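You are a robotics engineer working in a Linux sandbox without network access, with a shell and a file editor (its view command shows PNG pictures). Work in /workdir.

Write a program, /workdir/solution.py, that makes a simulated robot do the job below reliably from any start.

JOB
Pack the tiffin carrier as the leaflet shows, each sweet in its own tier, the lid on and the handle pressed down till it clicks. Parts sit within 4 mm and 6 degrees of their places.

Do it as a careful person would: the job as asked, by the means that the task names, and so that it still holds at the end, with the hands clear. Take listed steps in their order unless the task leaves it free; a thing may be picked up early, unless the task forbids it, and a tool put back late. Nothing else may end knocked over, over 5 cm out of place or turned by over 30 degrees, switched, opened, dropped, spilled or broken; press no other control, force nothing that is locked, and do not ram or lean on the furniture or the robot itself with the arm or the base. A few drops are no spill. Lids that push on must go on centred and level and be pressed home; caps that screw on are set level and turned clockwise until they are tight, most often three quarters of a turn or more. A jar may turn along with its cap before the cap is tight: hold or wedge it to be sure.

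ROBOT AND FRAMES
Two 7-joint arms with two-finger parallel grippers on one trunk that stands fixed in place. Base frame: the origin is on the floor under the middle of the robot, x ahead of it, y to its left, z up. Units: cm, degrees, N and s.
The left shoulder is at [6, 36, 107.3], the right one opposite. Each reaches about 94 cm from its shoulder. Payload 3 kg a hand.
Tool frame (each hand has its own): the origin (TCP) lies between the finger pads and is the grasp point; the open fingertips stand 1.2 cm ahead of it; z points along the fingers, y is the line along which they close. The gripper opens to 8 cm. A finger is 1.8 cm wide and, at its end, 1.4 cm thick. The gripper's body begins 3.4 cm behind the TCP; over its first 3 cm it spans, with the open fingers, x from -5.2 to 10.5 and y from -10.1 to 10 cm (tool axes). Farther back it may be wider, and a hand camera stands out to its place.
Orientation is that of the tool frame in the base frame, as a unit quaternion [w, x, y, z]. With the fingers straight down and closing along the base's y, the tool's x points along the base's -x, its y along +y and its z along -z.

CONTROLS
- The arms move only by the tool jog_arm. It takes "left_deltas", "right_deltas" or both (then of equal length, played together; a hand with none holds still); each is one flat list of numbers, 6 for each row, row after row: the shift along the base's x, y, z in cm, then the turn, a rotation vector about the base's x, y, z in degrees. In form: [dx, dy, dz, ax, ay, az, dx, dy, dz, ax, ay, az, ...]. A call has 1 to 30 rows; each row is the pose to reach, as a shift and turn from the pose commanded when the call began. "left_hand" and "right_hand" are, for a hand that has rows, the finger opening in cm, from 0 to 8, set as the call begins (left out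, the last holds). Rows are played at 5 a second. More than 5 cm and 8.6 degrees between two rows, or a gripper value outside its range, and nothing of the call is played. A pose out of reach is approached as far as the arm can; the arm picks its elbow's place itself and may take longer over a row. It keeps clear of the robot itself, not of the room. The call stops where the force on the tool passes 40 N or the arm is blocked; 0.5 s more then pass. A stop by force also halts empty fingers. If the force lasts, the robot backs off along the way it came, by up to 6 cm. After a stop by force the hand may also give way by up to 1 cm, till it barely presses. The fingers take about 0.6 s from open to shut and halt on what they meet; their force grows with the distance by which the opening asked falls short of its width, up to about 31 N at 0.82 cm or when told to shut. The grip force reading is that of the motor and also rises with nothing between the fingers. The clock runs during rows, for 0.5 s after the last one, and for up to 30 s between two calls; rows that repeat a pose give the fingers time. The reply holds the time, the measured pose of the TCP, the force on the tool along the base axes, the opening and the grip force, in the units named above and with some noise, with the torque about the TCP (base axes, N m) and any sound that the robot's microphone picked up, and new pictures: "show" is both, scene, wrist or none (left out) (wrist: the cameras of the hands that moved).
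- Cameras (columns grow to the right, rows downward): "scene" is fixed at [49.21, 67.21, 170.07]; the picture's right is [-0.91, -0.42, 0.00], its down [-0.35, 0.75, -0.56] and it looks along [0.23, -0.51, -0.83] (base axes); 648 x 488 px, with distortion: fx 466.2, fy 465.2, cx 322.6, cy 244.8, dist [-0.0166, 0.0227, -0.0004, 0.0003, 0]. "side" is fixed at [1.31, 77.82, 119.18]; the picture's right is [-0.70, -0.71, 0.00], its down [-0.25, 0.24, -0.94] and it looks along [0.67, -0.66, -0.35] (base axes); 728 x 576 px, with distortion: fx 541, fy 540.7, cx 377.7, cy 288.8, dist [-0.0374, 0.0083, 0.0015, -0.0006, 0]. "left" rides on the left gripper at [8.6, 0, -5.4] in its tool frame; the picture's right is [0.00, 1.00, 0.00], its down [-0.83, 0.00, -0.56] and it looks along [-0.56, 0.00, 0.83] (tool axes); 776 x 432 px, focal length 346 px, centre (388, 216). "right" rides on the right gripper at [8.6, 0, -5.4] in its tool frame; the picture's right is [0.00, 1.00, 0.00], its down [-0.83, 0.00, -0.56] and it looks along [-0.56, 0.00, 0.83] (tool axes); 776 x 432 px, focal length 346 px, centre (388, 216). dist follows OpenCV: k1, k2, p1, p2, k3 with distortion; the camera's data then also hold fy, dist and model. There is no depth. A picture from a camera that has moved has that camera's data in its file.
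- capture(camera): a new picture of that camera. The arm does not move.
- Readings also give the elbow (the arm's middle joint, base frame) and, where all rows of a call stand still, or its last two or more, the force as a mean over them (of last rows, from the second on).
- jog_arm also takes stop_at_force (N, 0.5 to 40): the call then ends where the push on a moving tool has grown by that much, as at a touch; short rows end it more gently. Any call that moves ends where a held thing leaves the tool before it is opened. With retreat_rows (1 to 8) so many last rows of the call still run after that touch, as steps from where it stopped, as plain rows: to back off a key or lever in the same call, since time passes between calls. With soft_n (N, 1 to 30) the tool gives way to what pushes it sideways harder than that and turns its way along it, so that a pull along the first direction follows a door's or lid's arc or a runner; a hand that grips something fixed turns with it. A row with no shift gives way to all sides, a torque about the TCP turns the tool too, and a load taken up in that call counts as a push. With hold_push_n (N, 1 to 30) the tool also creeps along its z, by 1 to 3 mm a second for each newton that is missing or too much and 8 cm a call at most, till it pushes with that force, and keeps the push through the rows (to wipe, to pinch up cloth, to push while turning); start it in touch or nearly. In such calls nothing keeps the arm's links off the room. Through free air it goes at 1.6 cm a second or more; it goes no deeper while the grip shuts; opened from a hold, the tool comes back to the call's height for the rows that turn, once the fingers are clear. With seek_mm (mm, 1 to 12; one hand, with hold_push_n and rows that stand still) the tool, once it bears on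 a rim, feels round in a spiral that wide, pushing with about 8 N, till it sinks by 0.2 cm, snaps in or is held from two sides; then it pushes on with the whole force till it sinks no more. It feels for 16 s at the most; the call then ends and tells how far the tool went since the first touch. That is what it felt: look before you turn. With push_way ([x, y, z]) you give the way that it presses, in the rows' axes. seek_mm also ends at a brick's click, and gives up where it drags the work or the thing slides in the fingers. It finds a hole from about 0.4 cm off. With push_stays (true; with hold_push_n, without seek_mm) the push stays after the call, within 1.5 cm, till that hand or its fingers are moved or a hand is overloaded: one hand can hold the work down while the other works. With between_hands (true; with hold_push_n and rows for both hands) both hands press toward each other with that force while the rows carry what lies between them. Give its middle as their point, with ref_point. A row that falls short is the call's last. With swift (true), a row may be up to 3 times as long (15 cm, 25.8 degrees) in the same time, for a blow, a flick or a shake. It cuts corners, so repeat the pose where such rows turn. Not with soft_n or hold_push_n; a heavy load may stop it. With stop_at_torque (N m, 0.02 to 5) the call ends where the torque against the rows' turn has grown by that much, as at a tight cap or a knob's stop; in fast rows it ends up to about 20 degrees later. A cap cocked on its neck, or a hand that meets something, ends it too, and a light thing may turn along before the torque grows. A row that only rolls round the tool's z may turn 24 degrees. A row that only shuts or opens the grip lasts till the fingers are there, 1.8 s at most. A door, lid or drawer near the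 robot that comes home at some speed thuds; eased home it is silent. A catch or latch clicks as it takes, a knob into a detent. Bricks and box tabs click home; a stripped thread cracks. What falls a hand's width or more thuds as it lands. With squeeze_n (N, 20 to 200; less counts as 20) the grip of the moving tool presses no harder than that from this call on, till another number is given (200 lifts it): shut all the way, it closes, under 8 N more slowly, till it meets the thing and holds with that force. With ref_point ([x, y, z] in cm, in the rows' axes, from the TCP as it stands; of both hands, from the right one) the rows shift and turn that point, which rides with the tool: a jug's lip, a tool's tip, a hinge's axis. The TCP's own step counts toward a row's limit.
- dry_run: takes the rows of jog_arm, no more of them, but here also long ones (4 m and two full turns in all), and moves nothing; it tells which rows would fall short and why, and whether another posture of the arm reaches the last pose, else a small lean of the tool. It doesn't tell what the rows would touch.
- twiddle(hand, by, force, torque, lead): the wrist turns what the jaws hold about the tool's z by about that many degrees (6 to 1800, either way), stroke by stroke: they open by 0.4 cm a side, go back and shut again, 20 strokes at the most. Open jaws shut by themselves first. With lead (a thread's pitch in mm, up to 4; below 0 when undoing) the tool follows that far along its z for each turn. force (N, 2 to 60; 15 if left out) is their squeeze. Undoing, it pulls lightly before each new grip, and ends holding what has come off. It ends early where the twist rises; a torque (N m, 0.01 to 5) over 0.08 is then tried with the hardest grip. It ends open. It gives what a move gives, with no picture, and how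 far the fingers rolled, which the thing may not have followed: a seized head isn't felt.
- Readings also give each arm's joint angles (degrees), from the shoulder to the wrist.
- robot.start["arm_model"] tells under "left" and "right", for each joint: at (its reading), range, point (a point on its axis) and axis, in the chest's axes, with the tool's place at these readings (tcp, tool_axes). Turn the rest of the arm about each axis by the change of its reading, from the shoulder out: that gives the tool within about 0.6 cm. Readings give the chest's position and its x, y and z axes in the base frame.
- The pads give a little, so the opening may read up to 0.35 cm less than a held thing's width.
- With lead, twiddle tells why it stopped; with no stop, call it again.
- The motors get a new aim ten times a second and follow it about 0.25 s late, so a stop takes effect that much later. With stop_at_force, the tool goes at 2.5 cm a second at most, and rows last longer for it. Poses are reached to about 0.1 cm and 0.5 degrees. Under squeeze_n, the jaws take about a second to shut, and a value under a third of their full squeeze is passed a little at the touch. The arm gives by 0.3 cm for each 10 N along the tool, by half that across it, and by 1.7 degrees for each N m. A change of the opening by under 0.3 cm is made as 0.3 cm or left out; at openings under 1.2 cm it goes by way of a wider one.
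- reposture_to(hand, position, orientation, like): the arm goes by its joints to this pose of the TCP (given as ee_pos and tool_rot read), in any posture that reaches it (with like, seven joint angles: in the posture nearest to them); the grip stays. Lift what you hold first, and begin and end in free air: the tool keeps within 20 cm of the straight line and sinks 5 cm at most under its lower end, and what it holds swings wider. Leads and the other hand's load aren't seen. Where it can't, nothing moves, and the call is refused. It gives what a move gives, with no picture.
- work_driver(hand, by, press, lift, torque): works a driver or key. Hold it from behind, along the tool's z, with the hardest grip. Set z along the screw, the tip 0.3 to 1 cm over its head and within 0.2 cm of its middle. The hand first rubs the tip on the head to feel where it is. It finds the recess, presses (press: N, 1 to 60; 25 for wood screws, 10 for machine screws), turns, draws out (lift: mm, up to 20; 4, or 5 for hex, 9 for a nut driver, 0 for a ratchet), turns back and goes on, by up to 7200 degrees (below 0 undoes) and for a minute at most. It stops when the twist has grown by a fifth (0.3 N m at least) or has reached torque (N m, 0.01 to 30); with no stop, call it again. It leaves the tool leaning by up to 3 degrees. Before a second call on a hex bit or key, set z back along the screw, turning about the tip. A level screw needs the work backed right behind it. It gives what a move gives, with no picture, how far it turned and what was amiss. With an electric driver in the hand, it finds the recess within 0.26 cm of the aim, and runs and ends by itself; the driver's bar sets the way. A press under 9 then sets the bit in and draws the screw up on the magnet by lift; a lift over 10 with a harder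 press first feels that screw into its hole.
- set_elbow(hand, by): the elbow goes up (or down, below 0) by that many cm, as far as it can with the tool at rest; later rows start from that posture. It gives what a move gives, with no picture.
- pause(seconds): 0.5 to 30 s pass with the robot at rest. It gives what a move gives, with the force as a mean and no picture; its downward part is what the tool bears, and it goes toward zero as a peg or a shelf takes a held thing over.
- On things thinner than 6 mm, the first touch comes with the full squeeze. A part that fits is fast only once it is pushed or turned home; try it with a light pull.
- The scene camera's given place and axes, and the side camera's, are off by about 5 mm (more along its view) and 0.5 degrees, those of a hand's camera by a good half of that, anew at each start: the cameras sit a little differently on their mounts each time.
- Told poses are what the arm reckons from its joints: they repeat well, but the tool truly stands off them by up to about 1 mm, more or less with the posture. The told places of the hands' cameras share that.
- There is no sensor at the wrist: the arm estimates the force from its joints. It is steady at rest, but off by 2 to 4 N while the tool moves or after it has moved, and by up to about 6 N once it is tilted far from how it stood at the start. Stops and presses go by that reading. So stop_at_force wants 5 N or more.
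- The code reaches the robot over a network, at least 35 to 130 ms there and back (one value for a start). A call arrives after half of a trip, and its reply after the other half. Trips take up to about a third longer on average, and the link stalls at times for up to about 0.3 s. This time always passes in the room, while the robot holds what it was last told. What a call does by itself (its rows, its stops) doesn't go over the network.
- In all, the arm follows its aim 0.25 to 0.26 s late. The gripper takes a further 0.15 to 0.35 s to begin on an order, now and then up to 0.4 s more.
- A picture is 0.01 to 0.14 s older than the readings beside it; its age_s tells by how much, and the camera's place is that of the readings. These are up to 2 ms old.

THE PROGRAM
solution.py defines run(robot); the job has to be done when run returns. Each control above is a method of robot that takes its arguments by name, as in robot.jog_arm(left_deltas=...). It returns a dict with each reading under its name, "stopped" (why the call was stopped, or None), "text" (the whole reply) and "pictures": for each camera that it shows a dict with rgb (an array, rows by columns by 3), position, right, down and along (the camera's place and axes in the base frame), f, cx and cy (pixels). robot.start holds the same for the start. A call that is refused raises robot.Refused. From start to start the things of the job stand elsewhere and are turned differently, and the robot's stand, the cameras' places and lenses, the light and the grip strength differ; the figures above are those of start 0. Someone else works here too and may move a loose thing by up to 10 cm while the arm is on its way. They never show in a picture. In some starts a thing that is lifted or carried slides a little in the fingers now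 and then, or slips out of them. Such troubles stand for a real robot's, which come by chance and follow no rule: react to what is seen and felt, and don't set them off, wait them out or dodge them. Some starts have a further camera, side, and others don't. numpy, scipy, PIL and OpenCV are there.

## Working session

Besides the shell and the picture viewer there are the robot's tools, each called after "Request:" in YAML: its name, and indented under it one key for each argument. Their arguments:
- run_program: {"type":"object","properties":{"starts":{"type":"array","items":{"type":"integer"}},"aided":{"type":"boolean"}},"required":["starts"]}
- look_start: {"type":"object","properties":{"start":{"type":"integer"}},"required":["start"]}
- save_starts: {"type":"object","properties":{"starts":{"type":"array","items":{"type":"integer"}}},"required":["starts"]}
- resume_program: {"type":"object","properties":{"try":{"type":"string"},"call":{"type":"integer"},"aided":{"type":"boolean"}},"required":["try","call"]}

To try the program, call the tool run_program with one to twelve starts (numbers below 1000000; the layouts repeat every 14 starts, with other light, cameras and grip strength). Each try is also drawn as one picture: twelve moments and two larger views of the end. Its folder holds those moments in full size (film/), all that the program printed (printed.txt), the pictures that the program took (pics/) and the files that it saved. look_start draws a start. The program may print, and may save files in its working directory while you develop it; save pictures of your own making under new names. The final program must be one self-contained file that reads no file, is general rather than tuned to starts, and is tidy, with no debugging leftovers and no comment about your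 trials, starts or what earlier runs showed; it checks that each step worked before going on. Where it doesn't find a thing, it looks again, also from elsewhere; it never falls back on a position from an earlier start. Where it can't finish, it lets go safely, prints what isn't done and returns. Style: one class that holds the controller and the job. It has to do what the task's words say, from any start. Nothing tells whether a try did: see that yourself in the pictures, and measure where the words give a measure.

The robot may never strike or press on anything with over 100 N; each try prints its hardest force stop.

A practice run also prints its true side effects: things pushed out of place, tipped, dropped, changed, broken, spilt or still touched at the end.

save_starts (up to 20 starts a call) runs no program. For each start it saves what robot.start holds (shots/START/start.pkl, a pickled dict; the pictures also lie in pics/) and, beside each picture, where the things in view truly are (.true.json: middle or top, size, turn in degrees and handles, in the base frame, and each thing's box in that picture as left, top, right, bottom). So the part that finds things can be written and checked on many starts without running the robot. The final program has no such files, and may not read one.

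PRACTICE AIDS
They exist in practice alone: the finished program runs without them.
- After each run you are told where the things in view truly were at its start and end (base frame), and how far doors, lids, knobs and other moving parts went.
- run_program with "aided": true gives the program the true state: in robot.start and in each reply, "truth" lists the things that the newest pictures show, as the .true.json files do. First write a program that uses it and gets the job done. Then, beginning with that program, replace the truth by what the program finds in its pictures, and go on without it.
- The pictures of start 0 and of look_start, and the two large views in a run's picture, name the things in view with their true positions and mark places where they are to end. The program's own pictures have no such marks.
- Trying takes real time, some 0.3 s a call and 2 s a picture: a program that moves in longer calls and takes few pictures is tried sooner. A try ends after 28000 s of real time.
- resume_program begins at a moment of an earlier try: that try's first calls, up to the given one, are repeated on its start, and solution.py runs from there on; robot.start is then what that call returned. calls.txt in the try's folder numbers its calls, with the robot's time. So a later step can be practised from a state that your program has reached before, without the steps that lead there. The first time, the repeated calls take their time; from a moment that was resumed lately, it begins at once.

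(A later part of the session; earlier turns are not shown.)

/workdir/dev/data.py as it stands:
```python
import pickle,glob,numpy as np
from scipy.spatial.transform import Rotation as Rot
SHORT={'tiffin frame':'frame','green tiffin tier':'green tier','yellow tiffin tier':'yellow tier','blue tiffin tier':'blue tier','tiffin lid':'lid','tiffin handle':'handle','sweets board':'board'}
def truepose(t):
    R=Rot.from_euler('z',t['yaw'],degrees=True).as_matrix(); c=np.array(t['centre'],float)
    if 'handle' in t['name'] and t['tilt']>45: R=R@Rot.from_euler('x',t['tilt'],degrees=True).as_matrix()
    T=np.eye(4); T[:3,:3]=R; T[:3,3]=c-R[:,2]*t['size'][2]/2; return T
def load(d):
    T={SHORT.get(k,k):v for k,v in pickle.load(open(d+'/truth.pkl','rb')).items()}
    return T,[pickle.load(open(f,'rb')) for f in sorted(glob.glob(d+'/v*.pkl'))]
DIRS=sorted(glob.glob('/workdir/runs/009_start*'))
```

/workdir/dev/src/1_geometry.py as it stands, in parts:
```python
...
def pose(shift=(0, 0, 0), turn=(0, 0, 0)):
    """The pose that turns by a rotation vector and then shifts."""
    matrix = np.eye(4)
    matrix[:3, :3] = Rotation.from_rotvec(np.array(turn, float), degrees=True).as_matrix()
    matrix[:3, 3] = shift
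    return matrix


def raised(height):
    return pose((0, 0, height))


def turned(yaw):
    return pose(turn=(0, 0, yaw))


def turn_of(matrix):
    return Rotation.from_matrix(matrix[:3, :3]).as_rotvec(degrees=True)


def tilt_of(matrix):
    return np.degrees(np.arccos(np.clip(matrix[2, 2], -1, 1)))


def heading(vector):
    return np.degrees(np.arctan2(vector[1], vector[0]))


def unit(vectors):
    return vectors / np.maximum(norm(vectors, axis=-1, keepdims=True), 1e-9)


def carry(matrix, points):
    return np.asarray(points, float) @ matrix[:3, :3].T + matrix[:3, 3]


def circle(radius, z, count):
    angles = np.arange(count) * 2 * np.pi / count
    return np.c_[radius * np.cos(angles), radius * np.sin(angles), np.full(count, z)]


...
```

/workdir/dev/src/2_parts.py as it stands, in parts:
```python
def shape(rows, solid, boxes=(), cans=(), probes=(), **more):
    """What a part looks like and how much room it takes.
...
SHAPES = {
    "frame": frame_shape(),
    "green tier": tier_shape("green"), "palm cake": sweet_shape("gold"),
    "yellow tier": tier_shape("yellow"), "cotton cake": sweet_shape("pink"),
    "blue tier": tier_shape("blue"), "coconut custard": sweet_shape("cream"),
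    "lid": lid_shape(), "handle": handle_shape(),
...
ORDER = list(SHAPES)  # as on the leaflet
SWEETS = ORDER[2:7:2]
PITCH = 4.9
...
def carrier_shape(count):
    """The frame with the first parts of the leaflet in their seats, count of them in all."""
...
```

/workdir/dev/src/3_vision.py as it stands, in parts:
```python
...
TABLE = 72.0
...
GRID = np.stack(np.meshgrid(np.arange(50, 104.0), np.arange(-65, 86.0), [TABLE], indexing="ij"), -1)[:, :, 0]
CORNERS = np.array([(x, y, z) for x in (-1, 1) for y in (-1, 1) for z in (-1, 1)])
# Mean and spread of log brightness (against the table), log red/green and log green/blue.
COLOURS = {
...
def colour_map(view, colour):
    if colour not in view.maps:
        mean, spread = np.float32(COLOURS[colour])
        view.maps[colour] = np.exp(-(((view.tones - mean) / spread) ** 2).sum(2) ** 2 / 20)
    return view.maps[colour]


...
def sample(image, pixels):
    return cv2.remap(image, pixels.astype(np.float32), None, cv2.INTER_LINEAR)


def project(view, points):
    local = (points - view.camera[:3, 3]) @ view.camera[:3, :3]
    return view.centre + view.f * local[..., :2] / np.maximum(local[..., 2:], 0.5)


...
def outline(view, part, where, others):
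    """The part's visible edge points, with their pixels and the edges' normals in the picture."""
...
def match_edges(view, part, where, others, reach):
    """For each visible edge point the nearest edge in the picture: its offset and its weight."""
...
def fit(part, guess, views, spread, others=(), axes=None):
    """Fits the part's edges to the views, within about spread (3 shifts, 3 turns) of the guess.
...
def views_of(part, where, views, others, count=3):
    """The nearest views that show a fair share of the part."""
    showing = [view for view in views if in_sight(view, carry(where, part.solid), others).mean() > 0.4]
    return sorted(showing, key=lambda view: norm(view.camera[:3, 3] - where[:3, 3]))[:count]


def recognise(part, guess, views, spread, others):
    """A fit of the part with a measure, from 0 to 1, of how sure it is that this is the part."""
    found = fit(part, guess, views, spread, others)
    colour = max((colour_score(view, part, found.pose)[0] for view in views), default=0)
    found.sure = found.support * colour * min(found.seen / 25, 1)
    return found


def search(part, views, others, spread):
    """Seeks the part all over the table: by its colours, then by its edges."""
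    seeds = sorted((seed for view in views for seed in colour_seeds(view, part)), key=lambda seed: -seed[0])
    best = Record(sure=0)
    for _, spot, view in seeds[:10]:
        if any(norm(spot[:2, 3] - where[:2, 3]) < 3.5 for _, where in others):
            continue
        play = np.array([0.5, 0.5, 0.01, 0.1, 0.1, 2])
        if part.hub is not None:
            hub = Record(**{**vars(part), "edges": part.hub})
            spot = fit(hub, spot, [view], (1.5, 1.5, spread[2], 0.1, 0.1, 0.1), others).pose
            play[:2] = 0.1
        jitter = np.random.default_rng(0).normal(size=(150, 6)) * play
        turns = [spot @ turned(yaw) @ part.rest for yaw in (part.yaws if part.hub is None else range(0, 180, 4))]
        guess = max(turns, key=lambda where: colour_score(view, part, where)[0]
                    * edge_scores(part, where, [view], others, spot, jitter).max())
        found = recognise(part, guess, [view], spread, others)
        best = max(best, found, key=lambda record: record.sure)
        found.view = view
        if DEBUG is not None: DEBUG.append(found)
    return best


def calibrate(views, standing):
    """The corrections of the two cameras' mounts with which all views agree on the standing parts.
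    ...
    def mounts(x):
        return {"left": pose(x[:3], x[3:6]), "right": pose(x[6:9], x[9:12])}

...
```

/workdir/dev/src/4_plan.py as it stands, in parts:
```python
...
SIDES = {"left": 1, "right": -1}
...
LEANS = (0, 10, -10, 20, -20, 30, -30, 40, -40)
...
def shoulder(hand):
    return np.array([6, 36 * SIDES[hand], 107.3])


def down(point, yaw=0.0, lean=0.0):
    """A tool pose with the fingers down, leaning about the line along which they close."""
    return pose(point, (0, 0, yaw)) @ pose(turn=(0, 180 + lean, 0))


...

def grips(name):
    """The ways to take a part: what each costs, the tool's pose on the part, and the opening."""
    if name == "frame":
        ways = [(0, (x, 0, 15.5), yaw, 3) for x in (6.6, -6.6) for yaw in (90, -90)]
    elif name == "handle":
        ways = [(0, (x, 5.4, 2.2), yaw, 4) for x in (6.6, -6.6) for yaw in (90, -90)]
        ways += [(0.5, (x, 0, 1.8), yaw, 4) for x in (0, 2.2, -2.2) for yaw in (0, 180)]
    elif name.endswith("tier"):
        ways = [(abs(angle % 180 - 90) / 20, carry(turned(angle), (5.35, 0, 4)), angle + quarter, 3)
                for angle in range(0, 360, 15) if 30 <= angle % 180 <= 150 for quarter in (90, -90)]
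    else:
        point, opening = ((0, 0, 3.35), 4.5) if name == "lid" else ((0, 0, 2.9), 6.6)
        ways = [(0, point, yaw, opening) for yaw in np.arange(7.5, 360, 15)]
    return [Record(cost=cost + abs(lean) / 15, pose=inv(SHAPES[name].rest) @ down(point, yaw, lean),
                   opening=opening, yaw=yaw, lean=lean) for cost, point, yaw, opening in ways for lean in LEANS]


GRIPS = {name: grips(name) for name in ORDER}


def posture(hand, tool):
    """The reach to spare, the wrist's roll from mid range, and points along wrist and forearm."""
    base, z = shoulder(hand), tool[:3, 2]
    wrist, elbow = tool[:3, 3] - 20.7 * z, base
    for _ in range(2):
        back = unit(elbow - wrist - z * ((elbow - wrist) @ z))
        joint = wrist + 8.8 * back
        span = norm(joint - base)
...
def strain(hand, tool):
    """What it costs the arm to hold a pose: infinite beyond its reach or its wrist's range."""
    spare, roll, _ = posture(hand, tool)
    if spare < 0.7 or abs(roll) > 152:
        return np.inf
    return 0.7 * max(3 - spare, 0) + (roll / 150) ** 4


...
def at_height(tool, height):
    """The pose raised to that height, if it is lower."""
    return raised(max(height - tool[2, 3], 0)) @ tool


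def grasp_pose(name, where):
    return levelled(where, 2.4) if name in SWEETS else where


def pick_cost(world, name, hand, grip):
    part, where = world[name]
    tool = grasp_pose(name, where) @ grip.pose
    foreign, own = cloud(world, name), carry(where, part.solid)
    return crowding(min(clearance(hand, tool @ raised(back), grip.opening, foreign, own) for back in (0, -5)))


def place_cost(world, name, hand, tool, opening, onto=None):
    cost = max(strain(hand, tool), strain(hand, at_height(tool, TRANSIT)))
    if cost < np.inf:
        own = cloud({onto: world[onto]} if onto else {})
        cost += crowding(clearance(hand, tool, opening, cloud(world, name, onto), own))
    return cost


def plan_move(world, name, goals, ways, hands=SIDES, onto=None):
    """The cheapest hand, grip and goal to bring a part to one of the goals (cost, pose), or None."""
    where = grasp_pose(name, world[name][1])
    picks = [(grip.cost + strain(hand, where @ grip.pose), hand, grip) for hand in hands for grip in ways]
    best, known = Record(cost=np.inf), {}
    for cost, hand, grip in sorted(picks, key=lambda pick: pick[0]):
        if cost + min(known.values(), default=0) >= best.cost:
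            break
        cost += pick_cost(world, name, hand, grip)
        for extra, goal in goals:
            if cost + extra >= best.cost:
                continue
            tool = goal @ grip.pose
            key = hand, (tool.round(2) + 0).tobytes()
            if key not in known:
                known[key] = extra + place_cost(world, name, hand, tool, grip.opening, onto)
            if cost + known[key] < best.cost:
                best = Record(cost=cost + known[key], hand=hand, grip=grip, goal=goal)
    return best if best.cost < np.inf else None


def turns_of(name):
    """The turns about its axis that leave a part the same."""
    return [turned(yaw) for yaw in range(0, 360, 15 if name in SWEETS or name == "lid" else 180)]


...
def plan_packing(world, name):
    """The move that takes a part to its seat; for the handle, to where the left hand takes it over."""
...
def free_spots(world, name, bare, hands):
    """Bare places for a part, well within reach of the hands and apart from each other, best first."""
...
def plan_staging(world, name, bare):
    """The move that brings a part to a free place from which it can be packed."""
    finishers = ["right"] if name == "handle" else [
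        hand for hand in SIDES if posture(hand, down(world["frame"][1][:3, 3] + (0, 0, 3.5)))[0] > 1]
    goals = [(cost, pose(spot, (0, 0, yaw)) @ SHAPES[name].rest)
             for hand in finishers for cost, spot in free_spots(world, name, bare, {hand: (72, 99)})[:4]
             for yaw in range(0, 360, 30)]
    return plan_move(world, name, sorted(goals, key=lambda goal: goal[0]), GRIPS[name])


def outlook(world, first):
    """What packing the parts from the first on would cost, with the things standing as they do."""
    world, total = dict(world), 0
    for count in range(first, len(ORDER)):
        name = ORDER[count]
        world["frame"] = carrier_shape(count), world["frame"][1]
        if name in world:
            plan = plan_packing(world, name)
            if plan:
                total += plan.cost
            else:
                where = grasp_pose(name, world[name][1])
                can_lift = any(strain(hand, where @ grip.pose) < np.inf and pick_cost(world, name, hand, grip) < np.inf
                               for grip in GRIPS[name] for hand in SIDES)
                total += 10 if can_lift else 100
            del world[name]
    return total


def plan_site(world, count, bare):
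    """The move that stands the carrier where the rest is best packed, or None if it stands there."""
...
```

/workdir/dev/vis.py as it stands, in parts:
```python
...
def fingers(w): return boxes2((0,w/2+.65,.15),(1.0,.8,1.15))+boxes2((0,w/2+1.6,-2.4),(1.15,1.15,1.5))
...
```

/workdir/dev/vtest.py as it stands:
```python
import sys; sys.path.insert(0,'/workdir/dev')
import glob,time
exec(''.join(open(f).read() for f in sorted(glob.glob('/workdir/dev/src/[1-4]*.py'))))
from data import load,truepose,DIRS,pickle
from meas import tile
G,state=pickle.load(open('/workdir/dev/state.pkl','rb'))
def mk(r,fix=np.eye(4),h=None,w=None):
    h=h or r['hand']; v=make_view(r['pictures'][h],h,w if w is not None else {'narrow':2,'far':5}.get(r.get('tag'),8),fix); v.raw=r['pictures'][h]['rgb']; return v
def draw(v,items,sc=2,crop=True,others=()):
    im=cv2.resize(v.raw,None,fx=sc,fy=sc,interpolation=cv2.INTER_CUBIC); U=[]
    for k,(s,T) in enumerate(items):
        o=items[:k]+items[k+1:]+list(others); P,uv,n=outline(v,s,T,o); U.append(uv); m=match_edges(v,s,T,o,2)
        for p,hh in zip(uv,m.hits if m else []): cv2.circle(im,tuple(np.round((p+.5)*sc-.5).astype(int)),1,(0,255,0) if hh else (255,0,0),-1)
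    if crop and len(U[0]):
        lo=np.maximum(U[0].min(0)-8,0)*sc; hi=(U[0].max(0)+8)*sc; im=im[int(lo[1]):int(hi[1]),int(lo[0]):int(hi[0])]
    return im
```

```bash
cd /workdir/dev; python3 - <<'E'
p='src/4_plan.py'; s=open(p).read()
s=s.replace('if cost + min(known.values(), default=0) >= best.cost:','if cost >= best.cost:')
a=s.index('    goals = [(cost, pose(spot, (0, 0, yaw)) @ SHAPES'); b=s.index('def outlook')
s=s[:a]+'''    plans = []
    for hand in SIDES:
        spots = [spot for last in finishers for spot in free_spots(world, name, bare, {hand: (78, 99), last: (72, 99)})[:3]]
        goals = [(cost, pose(spot, (0, 0, yaw)) @ SHAPES[name].rest) for cost, spot in spots for yaw in range(0, 360, 45)]
        plans.append(plan_move(world, name, goals, GRIPS[name], [hand]))
    return min(filter(None, plans), key=lambda plan: plan.cost, default=None)


'''+s[b:]
open(p,'w').write(s)
E
export OMP_NUM_THREADS=1; python3 t5.py 0 > /tmp/a & python3 t5.py 1 > /tmp/b; wait; cat /tmp/a /tmp/b
```

```text
0 Fl(71,3,89)l0 gre l2 pal r1 yel l1 cot l1 blu r3l-10 coc r1 lid l0 han r2 1/1s
2 Fstay gre l1 pal Sr(59,-13)>l1 yel l0 cot l1 blu l4l-20 coc l1 lid l0 han r4l-10 3/3s
4 Fl(62,16,89)l0 gre l1 pal r1 yel l0 cot l1 blu r6l-20 coc r1 lid l0 han r1 0/1s
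6 Fl(78,14,89)l0 gre l3l10 pal l2 yel l0 cot l1 blu r5l-20 coc l1 lid l0 han r2 3/4s
8 Fl(62,67,89)l0 gre l1 pal l1 yel l0 cot l1 blu l3l-10 coc Sr(62,12)>l1 lid l0 han r2l10 2/3s
10 Fl(64,13,89)l0 gre l1 pal r1 yel l0 cot l1 blu r3l10 coc r1 lid l0 han Sr(73,-39)>r2 3/3s
12 Fstay gre Sl(62,67)>l2 pal Sr(58,-3)>l2 yel l0 cot l1 blu r8l20 coc Sr(69,2)>l1 lid l0 han Sr(81,-29)>Sr(81,-29)>Sr(81,-29)>LOOP 3/4s
1 Fl(68,8,89)l0 gre l1 pal r1 yel l0 cot l1 blu r5l-20 coc l1 lid l0 han r2 1/1s
3 Fl(76,7,89)l0 gre l3l10 pal Sl(73,46)>l1 yel l0 cot l1 blu r1 coc l1 lid l2l-20 han r2 3/4s
5 Fl(68,63,89)l0 gre l1 pal l1 yel l0 cot l1 blu Sr(67,12)>l0 coc Sr(61,7)>l1 lid l4l30 han r1 3/4s
7 Fl(72,42,89)l0 gre l2 pal l1 yel l0 cot l1 blu FAIL coc l1 lid l1l-10 han r4l10 4/4s
9 Fl(75,7,89)l0 gre l3 pal l3 yel l0 cot l2 blu r4l10 coc l1 lid l0 han r2 3/4s
11 Fl(63,66,89)l0 gre l6l10 pal l1 yel l0 cot l1 blu l5l-20 coc l3 lid l0 han r1 4/4s
13 Fstay gre l1 pal Sl(60,49)>l1 yel l0 cot l1 blu r5l-20 coc l1 lid l1l-10 han r2l-10 3/4s
```

```bash
cd /workdir/dev; python3 - <<'E'
p='src/4_plan.py'; s=open(p).read()
a=s.index('def grips('); b=s.index('GRIPS = ')
s=s[:a]+'''def grips(name):
    """The ways to take a part: their cost, the opening, and the tool's pose on the part as the
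    fingers close (pose) and once it hangs in them (held)."""
    if name == "frame":
        ways = [(0, (x, 0, 15.5), yaw, 3) for x in (6.6, -6.6) for yaw in (90, -90)]
    elif name == "handle":
        ways = [(0, (x, 5.4, 2.2), yaw, 4) for x in (6.6, -6.6) for yaw in (90, -90)]
        ways += [(0.5, (x, 0, 1.8), yaw, 4) for x in (0, 2.2, -2.2) for yaw in (0, 180)]
    elif name in TIERS:
        ways = [(abs(angle % 180 - 90) / 20, carry(turned(angle), (5.35, 0, 4)), angle + quarter, 3)
                for angle in range(0, 360, 15) if 30 <= angle % 180 <= 150 for quarter in (90, -90)]
    else:
        point, opening = ((0, 0, 3.35), 4.5) if name == "lid" else ((0, 0, 2.9), 6.6)
        ways = [(0, point, yaw, opening) for yaw in np.arange(7.5, 360, 15)]
    found = []
    for cost, point, yaw, opening in ways:
        for lean in LEANS:
            held = inv(SHAPES[name].rest) @ down(point, yaw, lean)
            found.append(Record(cost=cost + abs(lean) / 15, pose=held, held=held, opening=opening, yaw=yaw, lean=lean))
            # Pinched aslant from outside, a tier tips up until its wall lies flat on the pads.
            for slant in (10, 20) * (name in TIERS and abs(lean) <= 10):
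                tipped = pose(point, slant * unit(np.cross((0, 0, 1), point))) @ down((0, 0, 0), yaw, lean)
                found.append(Record(cost=cost + abs(lean) / 15 + slant / 8, pose=tipped, held=held, opening=3.6, yaw=yaw, lean=lean))
    return found


'''+s[b:]
a=s.index('def plan_move('); b=s.index('def turns_of')
s=s[:a]+'''def plan_move(world, name, goals, ways, hands=SIDES, onto=None, suits=lambda goal: True):
    """The cheapest hand, grip and goal to bring a part to one of the goals (cost, pose), or None."""
    where = grasp_pose(name, world[name][1])
    picks = [(grip.cost + strain(hand, where @ grip.pose), hand, grip) for hand in hands for grip in ways]
    best, placings, suited = Record(cost=np.inf), {}, {}
    for cost, hand, grip in sorted(picks, key=lambda pick: pick[0]):
        if cost >= best.cost:
            break
        cost += pick_cost(world, name, hand, grip)
        for index, (extra, goal) in enumerate(goals):
            if cost + extra >= best.cost:
                continue
            tool = goal @ grip.held
            key = hand, (tool.round(2) + 0).tobytes()
            if key not in placings:
                placings[key] = place_cost(world, name, hand, tool, grip.opening, onto)
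            if cost + extra + placings[key] < best.cost:
                if index not in suited:
                    suited[index] = suits(goal)
                if suited[index]:
                    best = Record(cost=cost + extra + placings[key], hand=hand, grip=grip, goal=goal)
    return best if best.cost < np.inf else None


'''+s[b:]
s=s.replace('''        plans.append(plan_move(world, name, goals, GRIPS[name], [hand]))''','''        plans.append(plan_move(world, name, goals, GRIPS[name], [hand],
                               suits=lambda goal: plan_packing({**world, name: (SHAPES[name], goal)}, name)))''')
open(p,'w').write(s)
p='src/2_parts.py'; s=open(p).read()
s=s.replace('SWEETS = ORDER[2:7:2]','TIERS, SWEETS = ORDER[1:7:2], ORDER[2:7:2]')
open(p,'w').write(s)
E
export OMP_NUM_THREADS=1; python3 t5.py 0 > /tmp/a & python3 t5.py 1 > /tmp/b; wait; cat /tmp/a /tmp/b
```

```text
0 Fl(71,3,89)l0 gre l2 pal r1 yel l1 cot l1 blu r3l-10 coc r1 lid l0 han r2 1/1s
2 Fstay gre l1 pal Sr(59,-13)>l1 yel l0 cot l1 blu l4l-20 coc l1 lid l0 han r4l-10 4/4s
4 Fl(62,16,89)l0 gre l1 pal r1 yel l0 cot l1 blu r2 coc r1 lid l0 han r1 0/1s
6 Fl(78,14,89)l0 gre l3l10 pal l2 yel l0 cot l1 blu l5l10 coc l1 lid l0 han r2 1/1s
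8 Fl(62,67,89)l0 gre l1 pal l1 yel l0 cot l1 blu l2 coc Sr(62,12)>l1 lid l0 han r2l10 3/4s
10 Fl(64,13,89)l0 gre l1 pal r1 yel l0 cot l1 blu r2 coc r1 lid l0 han Sr(73,-39)>r2 3/4s
12 Fstay gre l5l10 pal Sr(58,-3)>l2 yel l0 cot l1 blu r8l20 coc Sr(69,2)>l1 lid l0 han Sr(77,-27)>r2 4/5s
1 Fl(68,8,89)l0 gre l1 pal r1 yel l0 cot l1 blu r3l-10 coc l1 lid l0 han r2 1/1s
3 Fl(76,7,89)l0 gre l3l10 pal Sl(73,46)>l1 yel l0 cot l1 blu r1 coc l1 lid l2l-20 han r2 4/5s
5 Fl(68,63,89)l0 gre l1 pal l1 yel l0 cot l1 blu l4l-10 coc Sr(61,7)>l1 lid l4l30 han r1 4/4s
7 Fl(72,42,89)l0 gre l2 pal l1 yel l0 cot l1 blu l5l-10 coc l1 lid l1l-10 han r4l10 4/4s
9 Fl(64,65,89)l0 gre l1 pal l2 yel l0 cot l2 blu l6l-10 coc l1 lid l0 han r1 1/1s
11 Fl(63,66,89)l0 gre l3 pal l1 yel l0 cot l1 blu l5l-20 coc l3 lid l0 han r1 2/3s
13 Fstay gre l1 pal Sl(60,49)>l1 yel l0 cot l1 blu l2 coc l1 lid l1l-10 han r2l-10 3/4s
```

```bash
cd /workdir/dev; cat > src/5_job.py <<'E'


def waypoints(hand, start, target, stride):
    """Poses along the straight way; the wrist rolls the way round that stays within its range."""
    def split(tool):
        swing = Rotation.align_vectors([tool[:3, 2]], [(0, 0, -1)])[0].as_rotvec(degrees=True)
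        about = heading(tool[:3, 3] - shoulder(hand)) - 45 * SIDES[hand] + posture(hand, tool)[1]
        yaw = heading(-(pose(turn=-swing) @ tool)[:, 0])
        return np.r_[tool[:3, 3], swing, about + (yaw - about + 180) % 360 - 180]

    first, change = split(start), split(target) - split(start)
    count = int(max(norm(change[:3]) / stride, (norm(change[3:6]) + abs(change[6])) / 7.5)) + 1
    steps = first + change * np.arange(1, count + 1)[:, None] / count
    return [pose(step[:3], step[3:6]) @ down((0, 0, 0), step[6]) for step in steps]


def apart(one, other):
    """The distance and the angle between two poses."""
    return norm(one[:3, 3] - other[:3, 3]), norm(turn_of(one @ inv(other)))


# ------------------------------------------------------------------------------ the job

LOOKOUTS = [{"left": down((56, 32, 110)), "right": down((56, -16, 110))},
            {"left": down((68, 16, 106), 75), "right": down((68, -28, 106), 75)},
            {"left": down((68, 48, 106), -75), "right": down((68, 4, 106), -75)}]
SEARCH_ORDER = ["lid", *TIERS, *SWEETS, "frame", "handle"]  # the most distinctive first
SWEET_HOLD, SWEET_RELEASE = 4.45, 5.3  # openings: a soft grip, and just clear inside a tier
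TIP = 17.5  # height of the uprights


class TiffinPacker:
    """Controller and job. A step that goes wrong raises RuntimeError and is tried again."""

    def __init__(self, robot):
        self.robot, self.readings = robot, robot.start
        self.mounts = {hand: np.eye(4) for hand in SIDES}  # corrections of the cameras' poses
        self.places = {}  # where the things on the table stand; "frame" is the growing carrier
        self.loads = {}  # for a hand that holds a part: its name and its pose in the tool frame
        self.packed = 1  # how many parts of ORDER the carrier is made of
        self.bare = np.zeros(GRID.shape[:2], bool)  # where there is room on the table top
        self.sounds = ""

    # -------------------------------------------------------------------------- moving

    def tool(self, hand):
        w, x, y, z = self.readings[f"{hand}_tool_rot"]
        return pose(self.readings[f"{hand}_ee_pos"], Rotation.from_quat([x, y, z, w]).as_rotvec(degrees=True))

    def jog(self, hand, poses, opening=None, **options):
        """Plays the poses and tells whether a force ended the move."""
        start = self.tool(hand)
        rows = [np.r_[step[:3, 3] - start[:3, 3], turn_of(step @ inv(start))] for step in poses]
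        options[f"{hand}_deltas"] = np.ravel(rows).tolist()
        if opening is not None:
            options[f"{hand}_hand"] = float(opening)
        self.readings = self.robot.jog_arm(**options)
        self.sounds += str(self.readings.get("heard") or "")
        stopped = self.readings["stopped"] or ""
        if "left the tool" in stopped and hand in self.loads:
            raise RuntimeError(f"the {self.drop(hand)} slipped out of the fingers")
        return bool(stopped)

    def drop(self, hand):
        """Notes that the hand no longer holds its part, which is expected on the table below."""
        load = self.loads.pop(hand)
        x, y, _ = (self.tool(hand) @ load.pose)[:3, 3]
        self.places[load.name] = pose((x, y, TABLE)) @ SHAPES[load.name].rest
        return load.name

    def feel(self, hand, target, force, stride=0.5):
        """Goes toward the target until something resists with that force; tells whether it did."""
        poses = waypoints(hand, self.tool(hand), target, stride)
        return any(self.jog(hand, poses[first:first + 30], stop_at_force=force) for first in range(0, len(poses), 30))

    def move(self, hand, target, opening=None, within=0.5):
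        """Goes through free air to within that distance of the target."""
        for _ in range(3):
            poses = waypoints(hand, self.tool(hand), target, 3 if hand in self.loads else 4.5)
            for first in range(0, len(poses), 20):
                if self.jog(hand, poses[first:first + 20], opening):
                    raise RuntimeError(f"the {hand} arm was stopped: {self.readings['stopped']}")
            distance, angle = apart(self.tool(hand), target)
            if distance < within and angle < 5 * within:
                return
        if distance > 0.5 or angle > 2.5:
            raise RuntimeError(f"the {hand} arm does not get to its pose")

    def travel(self, hand, target, opening=None):
        """Goes up, across and down to the target."""
        height = TRANSIT if "frame" in self.places else TRANSIT - 3.5
        if self.tool(hand)[2, 3] < height - 0.5:
            self.move(hand, at_height(self.tool(hand), height))
        self.move(hand, at_height(target, height), opening)
        if target[2, 3] < height:
            self.move(hand, target)

    def park(self, hand):
        self.travel(hand, down((44, 44 * SIDES[hand], 108)), 8)

    def set_fingers(self, hand, opening):
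        self.jog(hand, [self.tool(hand)] * 5, opening)
        return self.readings[f"{hand}_width"]

    # -------------------------------------------------------------------------- looking

    def shape_of(self, name):
        return carrier_shape(self.packed) if name == "frame" else SHAPES[name]

    def world(self):
        return {name: (self.shape_of(name), where) for name, where in self.places.items()}

    def others(self, name):
        """All that may hide a part: the other things on the table and in the hands."""
        held = [(self.shape_of(load.name), self.tool(hand) @ load.pose) for hand, load in self.loads.items() if load.name != name]
        return held + [thing for other, thing in self.world().items() if other != name]

    def look(self, hand):
        picture = self.robot.capture(camera=hand)["pictures"][hand]
        return make_view(picture, hand, self.readings[f"{hand}_width"], self.mounts[hand])

    def observe(self, views, seek=()):
        """Follows the things that the views show; seeks those that have gone and the named ones.

        Gives the names of the things that were seen.
        """
        seen, gone = set(), set(seek)
        for name, (part, where) in self.world().items():
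            near = views_of(part, where, views, self.others(name), 2)
            if near:
                spread = (0.5, 0.5, 0.02, 0.05, 0.05, 3) if name == "frame" else (0.5, 0.5, 0.2, 1.5, 1.5, 3)
                found = recognise(part, where, near, spread, self.others(name))
                if found.sure > SURE:
                    self.places[name] = found.pose
                    seen.add(name)
                else:
                    gone.add(name)
        for name in (name for name in SEARCH_ORDER if name in gone - seen):
            spread = (0.8, 0.8, 0.02, 0.05, 0.05, 3) if name == "frame" else (0.8, 0.8, 0.4, 2.5, 2.5, 6)
            known = [thing for other, thing in self.world().items() if other != name and (other in seen or other not in gone)]
            found = search(self.shape_of(name), views, known, spread)
            if found.sure > SURE:
                self.places[name] = found.pose
                seen.add(name)
        return seen

    def survey(self, wanted, rounds=1):
        """Looks over the table, and from further places as long as a wanted thing isn't seen."""
        views, loose = [], ["frame", *ORDER[self.packed:]]
        for count, lookout in enumerate(LOOKOUTS, 1):
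            for hand in sorted(SIDES, key=lambda hand: SIDES[hand] * (self.tool(hand) - lookout[hand])[1, 3]):
                self.travel(hand, lookout[hand], 8)
                views.append(self.look(hand))
            if count >= rounds:
                seen = self.observe(views, loose)
                if seen >= set(wanted):
                    break
        else:
            raise RuntimeError(f"can't find the {' and the '.join(sorted(set(wanted) - seen))}")
        wood, board = (np.array([sample(colour_map(view, colour), project(view, GRID)) for view in views]) for colour in ("wood", "board"))
        self.bare = (self.bare | (wood.max(0) > 0.3)) & (board.sum(0) <= 0.6 * np.maximum(wood, board).sum(0) + 0.05)
        return views

    def calibrate_cameras(self):
        views = self.survey(["frame"], len(LOOKOUTS))
        self.mounts = calibrate(views, [thing for name, thing in self.world().items() if name not in SWEETS])

    def check_load(self, hand, view):
        """Measures how the part lies in the fingers."""
        load, tool = self.loads[hand], self.tool(hand)
        part = self.shape_of(load.name)
        fits = [fit(part, tool @ load.pose, [view], np.array([0.3, 0.08, 0.3, 1.5, 3, 1.5]) * scale, self.others(load.name), tool)
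                for scale in (0.7, 2.5)]
        found = fits[fits[1].support > fits[0].support + 0.05]
        if DEBUG is not None: DEBUG.append(('load', hand, load, view, found, fits))
        if found.support < 0.5:
            raise RuntimeError(f"the {load.name} isn't seen in the fingers")
        load.pose = inv(tool) @ found.pose

    # -------------------------------------------------------------------------- handling

    def pick(self, name, plan):
        hand, grip = plan.hand, plan.grip
        self.park(next(other for other in SIDES if other != hand))

        def grasp():
            return grasp_pose(name, self.places[name]) @ grip.pose

        planned = grasp()
        self.travel(hand, raised(7) @ planned @ raised(-5), grip.opening)
        for close in (False, True):
            if close:
                self.move(hand, grasp() @ raised(-4.5))
            if name not in self.observe([self.look(hand)]) or apart(grasp(), planned)[0] > 2:
                raise RuntimeError(f"the {name} isn't where it was")
        tool = grasp()
        self.move(hand, tool @ raised(-4), within=0.1)
        if self.feel(hand, tool, 8):
            self.move(hand, tool @ raised(-5))
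            raise RuntimeError(f"the fingers met something at the {name}")
        self.close_on(hand, name, inv(grip.held))
        del self.places[name]
        self.move(hand, raised(3) @ self.tool(hand))
        self.check_load(hand, self.look(hand))

    def close_on(self, hand, name, expected):
        if self.set_fingers(hand, SWEET_HOLD if name in SWEETS else 0) < 0.15:
            self.set_fingers(hand, 4)
            raise RuntimeError(f"the fingers missed the {name}")
        self.loads[hand] = Record(name=name, pose=expected)

    def release(self, hand, opening):
        load = self.loads.pop(hand)
        where = self.tool(hand) @ load.pose
        self.set_fingers(hand, opening)
        return where

    def bring(self, hand, goal, lifts):
        """Holds the load at each height over its goal in turn, looks and corrects.

        goal gives the load's pose from what was last seen. Gives the tool's pose that sets it there.
        """
        load = self.loads[hand]
        first, turn = goal(), inv(load.nominal)

        def tool():
            if load.name not in SWEETS:
                return goal() @ inv(load.pose)
            nominal = goal() @ turn
            return pose(carry(goal(), (0, 0, 2.4)) - carry(nominal @ load.pose, (0, 0, 2.4))) @ nominal

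        self.travel(hand, raised(lifts[0]) @ tool())
        for lift in lifts:
            self.move(hand, raised(lift) @ tool(), within=0.15)
            view = self.look(hand)
            self.check_load(hand, view)
            seen = self.observe([view])
            if apart(goal(), first)[0] > 2:
                raise RuntimeError("the carrier isn't where it was")
            self.move(hand, raised(lift) @ tool(), within=0.06)
        return tool()

    def lower(self, hand, tool):
        """Lowers the load until it stands; the tool is then about at the given pose."""
        if self.loads[hand].name in SWEETS:
            self.feel(hand, raised(0.1) @ tool, 8)
        else:
            for force in (7, 12):
                self.feel(hand, raised(-0.5) @ tool, force)
                if self.tool(hand)[2, 3] < tool[2, 3] + 0.25:
                    break
        if DEBUG is not None: DEBUG.append(('lower', hand, tool))
        if self.tool(hand)[2, 3] > tool[2, 3] + 0.5:
            raise RuntimeError(f"the {self.loads[hand].name} doesn't go down all the way")

    def shift(self, name, plan):
        """Moves a part to another place on the table."""
        self.pick(name, plan)
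        self.loads[plan.hand].nominal = inv(plan.grip.held)
        self.lower(plan.hand, self.bring(plan.hand, lambda: plan.goal, [7 if name == "frame" else 5]))
        self.release(plan.hand, plan.grip.opening)
        self.places[name] = plan.goal
        self.move(plan.hand, self.tool(plan.hand) @ raised(-5))

    def take_over(self, offer):
        """The right hand holds the handle out, and the left takes it by its grip."""
        self.travel("right", offer @ inv(self.loads["right"].pose))
        self.check_load("right", self.look("right"))
        grasp = self.tool("right") @ self.loads["right"].pose @ HANDLE_GRIP
        self.travel("left", grasp @ raised(-12), 4.5)
        self.move("left", grasp @ raised(-4), within=0.1)
        self.check_load("right", self.look("right"))
        grasp = self.tool("right") @ self.loads["right"].pose @ HANDLE_GRIP
        self.move("left", grasp @ raised(-3), within=0.1)
        self.feel("left", grasp, 8)
        self.close_on("left", "handle", inv(HANDLE_GRIP))
        self.release("right", 4)
        self.move("right", self.tool("right") @ raised(-8))
        self.park("right")

    def seat(self, name, plan):
        """Takes a part to its seat in the carrier."""
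        hand, turn = plan.hand, inv(self.places["frame"]) @ plan.goal
        self.pick(name, plan)
        self.loads[hand].nominal = inv(plan.grip.held)
        if name == "handle":
            self.take_over(plan.goal)
            hand = "left"
            self.loads[hand].nominal = inv(HANDLE_GRIP)
            turn = min((raised(SEATS[name]) @ turn for turn in turns_of(name)),
                       key=lambda turn: strain(hand, self.places["frame"] @ turn @ HANDLE_GRIP))
        last = TIP - 2.8 if name in TIERS else SEATS[name] + 5.5 if name in SWEETS else TIP + 0.8
        lifts = [height - SEATS[name] for height in (TIP + 3, last)]
        self.lower(hand, self.bring(hand, lambda: self.places["frame"] @ turn, lifts))
        self.release(hand, SWEET_RELEASE if name in SWEETS else 4 if name not in TIERS else 2.2)
        if name == "handle":
            self.press_handle()
        self.move(hand, at_height(raised(4) @ self.tool(hand), TRANSIT))
        self.set_fingers(hand, 8)
        view = self.look(hand)
        self.observe([view])
        seat = self.places["frame"] @ turn
        found = fit(SHAPES[name], seat, [view], (0.4, 0.4, 0.3, 2, 2, 2), self.others(name))
        if DEBUG is not None: DEBUG.append(('seat', name, view, found, seat))
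        self.packed += 1

    def press_handle(self):
        seated = self.tool("left")
        self.move("left", raised(3.5) @ seated)
        self.set_fingers("left", 0)
        self.feel("left", seated, 7)
        for force in (15, 25, 36):
            if "snap" in self.sounds:
                break
            self.feel("left", raised(-2.5) @ self.tool("left"), force, 0.2)

    def pack(self, name):
        """One try at the next part: packs it, or else moves it to where it can be packed from."""
        self.survey(["frame", name])
        world = self.world()
        plan = plan_packing(world, name)
        if plan:
            return self.seat(name, plan)
        plan = plan_staging(world, name, self.bare)
        if not plan:
            raise RuntimeError(f"there is no way to take the {name}")
        self.shift(name, plan)

    def run(self):
        self.calibrate_cameras()
        self.survey(ORDER)
        plan = plan_site(self.world(), self.packed, self.bare)
        if plan:
            self.shift("frame", plan)
        for _ in range(14):
            if self.packed < len(ORDER):
                self.pack(ORDER[self.packed])
        for hand in SIDES:
            self.park(hand)


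def run(robot):
    TiffinPacker(robot).run()
E
python3 - <<'E'
p='src/3_vision.py'; s=open(p).read()
s=s.replace('''        if any(norm(spot[:2, 3] - where[:2, 3]) < 3.5 for _, where in others):
            continue
''','')
s=s.replace('''        best = max(best, found, key=lambda record: record.sure)
        found.view = view
        if DEBUG is not None: DEBUG.append(found)
''','''        if found.sure > best.sure and all(norm(found.pose[:2, 3] - where[:2, 3]) > 4.5 for _, where in others):
            best = found
''')
s=s.replace('# Mean and spread','SURE = 0.55\nDEBUG = None\n# Mean and spread')
open(p,'w').write(s)
E
cat > src/9_debug.txt <<'E'


# ---- dev only
import pickle, time, traceback
np.set_printoptions(precision=2, suppress=True, linewidth=200)
SHORT={'tiffin frame':'frame','green tiffin tier':'green tier','yellow tiffin tier':'yellow tier','blue tiffin tier':'blue tier','tiffin lid':'lid','tiffin handle':'handle','sweets board':'board'}
LOG=open('log.txt','w')
def log(*a): print(*a,file=LOG,flush=True)
class Spy:
    def __init__(s,r): s.r=r; s.start=r.start; s.Refused=r.Refused; s.truth={}; s.n=0; s.calls=0; s.t=0
    def jog_arm(s,**k):
        r=s.r.jog_arm(**k); s.calls+=1; s.t=r['time_s']; h='left' if 'left_deltas' in k else 'right'
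        if r['stopped'] or r.get('heard') or 'stop_at_force' in k or (h+'_hand' in k and abs(np.array(k[h+'_deltas'])).max()<1e-3):
            log('   c%d t%.0f'%(s.calls,s.t),h[0],r[h+'_ee_pos'],'F',r[h+'_contact_force'],'w',k.get(h+'_hand'),r[h+'_width'],r[h+'_gripper_force'],(r['stopped'] or '')[:45],r.get('heard') or '')
        return r
    def capture(s,**k):
        r=s.r.capture(**k); s.calls+=1; s.truth={SHORT.get(t['name'],t['name']):t for t in r.get('truth',[])}; return r
    def __getattr__(s,n):
        def f(**k):
            s.calls+=1; return getattr(s.r,n)(**k)
        return f
def overlay(view,items,others=()):
    im=cv2.resize(view.raw,None,fx=1.5,fy=1.5)
    for k,(p,T) in enumerate(items):
        o=items[:k]+items[k+1:]+list(others); uv=outline(view,p,T,o)[1]; m=match_edges(view,p,T,o,2)
        for q,hh in zip(uv,m.hits if m else []): cv2.circle(im,tuple(np.round((q+.5)*1.5-.5).astype(int)),1,(0,255,0) if hh else (255,0,0),-1)
    return im[...,::-1]
SIZE={'frame':17.5,'lid':3.6,'handle':7.5,**{n:5.2 for n in TIERS},**{n:3.3 for n in SWEETS}}
_mv=make_view
def make_view(picture,hand,width,corr):
    v=_mv(picture,hand,width,corr); v.raw=picture['rgb']; v.args=(picture,hand,width,corr); return v
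class Dbg(TiffinPacker):
    def err(s,name,T,view=None):
        t=(view.truth if view else s.robot.truth).get(name)
        if not t: return ''
        e=carry(T,(0,0,SIZE[name]/2))-t['centre']
        return 'err%s yaw%.1f tilt%.1f/%s'%(e,(heading(T[:,0])-t['yaw']+90)%180-90 if name not in SWEETS+['lid'] else 0,tilt_of(T),t['tilt'])
    def look(s,hand):
        v=super().look(hand); v.truth=s.robot.truth; v.id=s.robot.calls
        pickle.dump(dict(args=v.args,truth=v.truth,places=s.places,loads=s.loads,packed=s.packed,tools={h:s.tool(h) for h in SIDES}),open('v%03d.pkl'%v.id,'wb')); return v
    def observe(s,views,seek=()):
        old=dict(s.places); seen=super().observe(views,seek); v=views[-1]
        moved=['%s %.1f'%(n,apart(old[n],s.places[n])[0]) for n in old if apart(old[n],s.places[n])[0]>1]
        miss=[n for n,(p,w) in s.world().items() if n not in seen and views_of(p,w,views,s.others(n))]
        cur=getattr(s,'cur','frame'); cur=cur if cur in s.places else 'frame'
        if len(views)==1 or moved or miss: log('  obs c%d'%v.id,cur,s.err(cur,s.places[cur],v) if cur in seen else 'UNSEEN','MOVED %s'%moved if moved else '','MISS %s'%miss if miss else '')
        return seen
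    def pick(s,name,plan):
        s.cur=name; log('PICK c%d'%s.robot.calls,name,plan.hand,'cost %.1f'%plan.cost,'lean',plan.grip.lean,'yaw',plan.grip.yaw,'slant %.0f'%apart(plan.grip.pose,plan.grip.held)[1],'from',s.places[name][:3,3],'to',plan.goal[:3,3]); return super().pick(name,plan)
    def append(s,e):
        if e[0]=='load':
            _,hand,load,view,found,fits=e; d=inv(s.tool(hand))@found.pose@inv(load.pose)
            log('  load c%d'%view.id,load.name,'sup %.2f/%.2f n%d'%(fits[0].support,fits[1].support,found.seen),'d',d[:3,3],turn_of(d).round(1),s.err(load.name,found.pose,view))
        if e[0]=='lower': log('  lowered',s.tool(e[1])[:3,3]-e[2][:3,3])
        if e[0]=='seat':
            _,name,view,found,seat=e; d=inv(seat)@found.pose; t=view.truth
            log('  SEAT c%d'%view.id,name,'sup %.2f n%d'%(found.support,found.seen),d[:3,3],turn_of(d).round(1),s.err(name,found.pose,view),'true',(np.array(t[name]['centre'])-t['frame']['centre']+[0,0,8.75-SIZE[name]/2]) if name in t and 'frame' in t else '')
        if e[0]=='note': log(*e[1:])
def run(robot):
    global DEBUG
    DEBUG=job=Dbg(Spy(robot))
    try: job.run()
    except Exception: log(traceback.format_exc()); print(traceback.format_exc()[-300:])
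    print('t',job.robot.t,'calls',job.robot.calls,'packed',job.packed)
E
cat > mk.sh <<'E'
#!/bin/bash
cd /workdir/dev; cat src/[1-5]*.py > /tmp/clean.py
if [ "$1" = final ]; then grep -v 'DEBUG' /tmp/clean.py > ../solution.py; else cat /tmp/clean.py src/9_debug.txt $1 > ../solution.py; fi
python3 -c "import ast;ast.parse(open('/workdir/solution.py').read())"; wc -l ../solution.py
E
chmod +x mk.sh; ./mk.sh
```

```text
1140 ../solution.py
```

Request:
run_program:
  starts: [0]
  aided: true

```text
start 0: the program ran to its end; ended at 54 s after 30 calls; force stops 0; side effects: pinto frame is still touched; picture: runs/010_start0/film.png
truly, at the start (base frame, cm): tiffin frame middle [76.3, 3.9, 80.7], turned -92.0 degrees; green tiffin tier middle [88.2, 30.6, 74.6], turned -96.0 degrees; palm cake middle [61.5, -35.6, 73.6], turned 131.0 degrees; yellow tiffin tier middle [69.9, 22.8, 74.6], turned -180.0 degrees; cotton cake middle [61.1, -12.4, 74.4], turned 113.0 degrees; blue tiffin tier middle [81.3, -14.1, 74.6], turned -152.0 degrees; coconut custard middle [60.8, -21.0, 74.4], turned 173.0 degrees; tiffin lid middle [72.7, 51.1, 73.8], turned -52.0 degrees; tiffin handle middle [81.3, -33.6, 73.3], turned -150.0 degrees; sweets board middle [63.6, -18.4, 72.4], turned -104.0 degrees
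truly, at the end (base frame, cm): tiffin frame middle [76.2, 4.1, 83.6], turned -92.0 degrees; green tiffin tier middle [88.2, 30.6, 74.6], turned -96.0 degrees; palm cake middle [61.5, -35.6, 73.6], turned 131.0 degrees; yellow tiffin tier middle [69.9, 22.8, 74.6], turned -180.0 degrees; cotton cake middle [61.1, -12.4, 74.4], turned 113.0 degrees; blue tiffin tier middle [81.3, -14.1, 74.6], turned -152.0 degrees; coconut custard middle [60.8, -21.0, 74.4], turned 173.0 degrees; tiffin lid middle [72.7, 51.1, 73.8], turned -52.0 degrees; tiffin handle middle [81.3, -33.6, 73.3], turned -150.0 degrees; leaflet middle [109.4, -1.6, 85.3], turned -90.0 degrees; sweets board middle [63.6, -18.4, 72.4], turned -104.0 degrees
ad(hand, self.look(hand))
    ~~~~~~~~~~~~~~~^^^^^^^^^^^^^^^^^^^^^^^
  File "solution.py", line 907, in check_load
    found = fits[fits[1].support > fits[0].support + 0.05]
            ~~~~^^^^^^^^^^^^^^^^^^^^^^^^^^^^^^^^^^^^^^^^^^
TypeError: list indices must be integers or slices, not numpy.bool

t 53.8 calls 30 packed 1
```

```bash
cd /workdir/dev; sed -i 's/found = fits\[fits\[1\].support > fits\[0\].support + 0.05\]/found = fits[1] if fits[1].support > fits[0].support + 0.05 else fits[0]/' src/5_job.py; ./mk.sh; cat ../runs/010_start0/log.txt | head -20
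```

```text
1140 ../solution.py
PICK c18 frame left cost 1.2 lean 0 yaw -90 slant 0 from [76.26  4.   72.  ] to [71.  3. 72.]
  obs c21 frame err[0.03 0.1  0.05] yaw0.3 tilt0.0/0  MISS ['yellow tier']
  obs c23 frame err[0.04 0.11 0.04] yaw0.4 tilt0.0/0  MISS ['yellow tier', 'blue tier']
   c27 t51 l [76.5, 10.56, 87.51] F [-0.7, 0.4, -0.4] w None 2.99 0.1  
   c28 t53 l [76.5, 10.56, 87.51] F [-0.9, 0.6, -0.6] w 0.0 0.29 31.0  
Traceback (most recent call last):
  File "solution.py", line 1138, in run
    try: job.run()
         ~~~~~~~^^
  File "solution.py", line 1067, in run
    self.shift("frame", plan)
    ~~~~~~~~~~^^^^^^^^^^^^^^^
  File "solution.py", line 991, in shift
    self.pick(name, plan)
    ~~~~~~~~~^^^^^^^^^^^^
  File "solution.py", line 1125, in pick
    s.cur=name; log('PICK c%d'%s.robot.calls,name,plan.hand,'cost %.1f'%plan.cost,'lean',plan.grip.lean,'yaw',plan.grip.yaw,'slant %.0f'%apart(plan.grip.pose,plan.grip.held)[1],'from',s.places[name][:3,3],'to',plan.goal[:3,3]); return super().pick(name,plan)
                                                                                                                                                                                                                                           ~~~~~~~~~~~~^^^^^^^^^^^
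  File "solution.py", line 937, in pick
    self.check_load(hand, self.look(hand))
```

Request:
run_program:
  starts: [0]
  aided: true

```text
start 0: the program ran to its end; ended at 80 s after 47 calls; force stops 0; side effects: none; picture: runs/011_start0/film.png
truly, at the start (base frame, cm): tiffin frame middle [76.3, 3.9, 80.7], turned -92.0 degrees; green tiffin tier middle [88.2, 30.6, 74.6], turned -96.0 degrees; palm cake middle [61.5, -35.6, 73.6], turned 131.0 degrees; yellow tiffin tier middle [69.9, 22.8, 74.6], turned -180.0 degrees; cotton cake middle [61.1, -12.4, 74.4], turned 113.0 degrees; blue tiffin tier middle [81.3, -14.1, 74.6], turned -152.0 degrees; coconut custard middle [60.8, -21.0, 74.4], turned 173.0 degrees; tiffin lid middle [72.7, 51.1, 73.8], turned -52.0 degrees; tiffin handle middle [81.3, -33.6, 73.3], turned -150.0 degrees; sweets board middle [63.6, -18.4, 72.4], turned -104.0 degrees
truly, at the end (base frame, cm): tiffin frame middle [70.9, 2.9, 80.7], turned -90.0 degrees; green tiffin tier middle [88.2, 30.6, 74.6], turned -96.0 degrees; palm cake middle [61.5, -35.6, 73.6], turned 131.0 degrees; yellow tiffin tier middle [69.9, 22.8, 74.6], turned -180.0 degrees; cotton cake middle [61.1, -12.4, 74.4], turned 113.0 degrees; blue tiffin tier middle [81.3, -14.1, 74.6], turned -152.0 degrees; coconut custard middle [60.8, -21.0, 74.4], turned 173.0 degrees; tiffin lid middle [72.7, 51.1, 73.8], turned -52.0 degrees; tiffin handle middle [81.3, -33.6, 73.3], turned -150.0 degrees; leaflet middle [109.4, -1.6, 85.3], turned -90.0 degrees
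                                                                                                                                   ~~~~~~~~~~~~^^^^^^^^^^^
  File "solution.py", line 928, in pick
    raise RuntimeError(f"the {name} isn't where it was")
RuntimeError: the green tier isn't where it was

t 80.3 calls 47 packed 1
```

```bash
cd /workdir; cat runs/011_start0/log.txt
```

```text
PICK c18 frame left cost 1.2 lean 0 yaw -90 slant 0 from [76.3   3.96 72.  ] to [71.  3. 72.]
  obs c21 frame err[0.08 0.04 0.04] yaw0.3 tilt0.0/0  MISS ['yellow tier']
  obs c23 frame err[0.06 0.08 0.04] yaw0.3 tilt0.0/0  MISS ['yellow tier', 'blue tier']
   c25 t50 l [76.52, 10.62, 87.43] F [-0.7, -0.2, 0.6] w None 2.99 0.1  
   c26 t52 l [76.5, 10.53, 87.47] F [-0.8, 0.2, -0.3] w 0.0 0.29 31.4  
  load c28 frame sup 0.93/0.94 n167 d [-0.08  0.03  0.05] [-0.1 -0.2 -0. ] err[ 0.1  -0.01 -0.07] yaw-0.0 tilt0.5/1
  load c32 frame sup 0.95/0.95 n168 d [0.01 0.01 0.01] [-0.2 -0.1 -0. ] err[ 0.06  0.01 -0.07] yaw-0.3 tilt0.2/0
  obs c32 frame UNSEEN  MISS ['blue tier']
   c36 t62 l [70.93, 9.53, 87.45] F [-0.7, -0.3, 0.3] w None 0.29 30.6 stopped in row 15 (left hand): the force on t 
  lowered [ 0.   -0.03 -0.11]
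   c37 t64 l [70.93, 9.52, 87.45] F [-0.6, -0.3, 0.3] w 3.0 2.99 0.1  
PICK c43 green tier left cost 2.5 lean 0 yaw 0 slant 0 from [88.33 30.58 72.01] to [71.    2.98 72.3 ]
  obs c47 green tier UNSEEN  MISS ['green tier']
Traceback (most recent call last):
  File "solution.py", line 1138, in run
    try: job.run()
         ~~~~~~~^^
  File "solution.py", line 1070, in run
    self.pack(ORDER[self.packed])
    ~~~~~~~~~^^^^^^^^^^^^^^^^^^^^
  File "solution.py", line 1056, in pack
    return self.seat(name, plan)
           ~~~~~~~~~^^^^^^^^^^^^
  File "solution.py", line 1017, in seat
    self.pick(name, plan)
    ~~~~~~~~~^^^^^^^^^^^^
  File "solution.py", line 1125, in pick
    s.cur=name; log('PICK c%d'%s.robot.calls,name,plan.hand,'cost %.1f'%plan.cost,'lean',plan.grip.lean,'yaw',plan.grip.yaw,'slant %.0f'%apart(plan.grip.pose,plan.grip.held)[1],'from',s.places[name][:3,3],'to',plan.goal[:3,3]); return super().pick(name,plan)
                                                                                                                                                                                                                                           ~~~~~~~~~~~~^^^^^^^^^^^
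  File "solution.py", line 928, in pick
    raise RuntimeError(f"the {name} isn't where it was")
RuntimeError: the green tier isn't where it was
```

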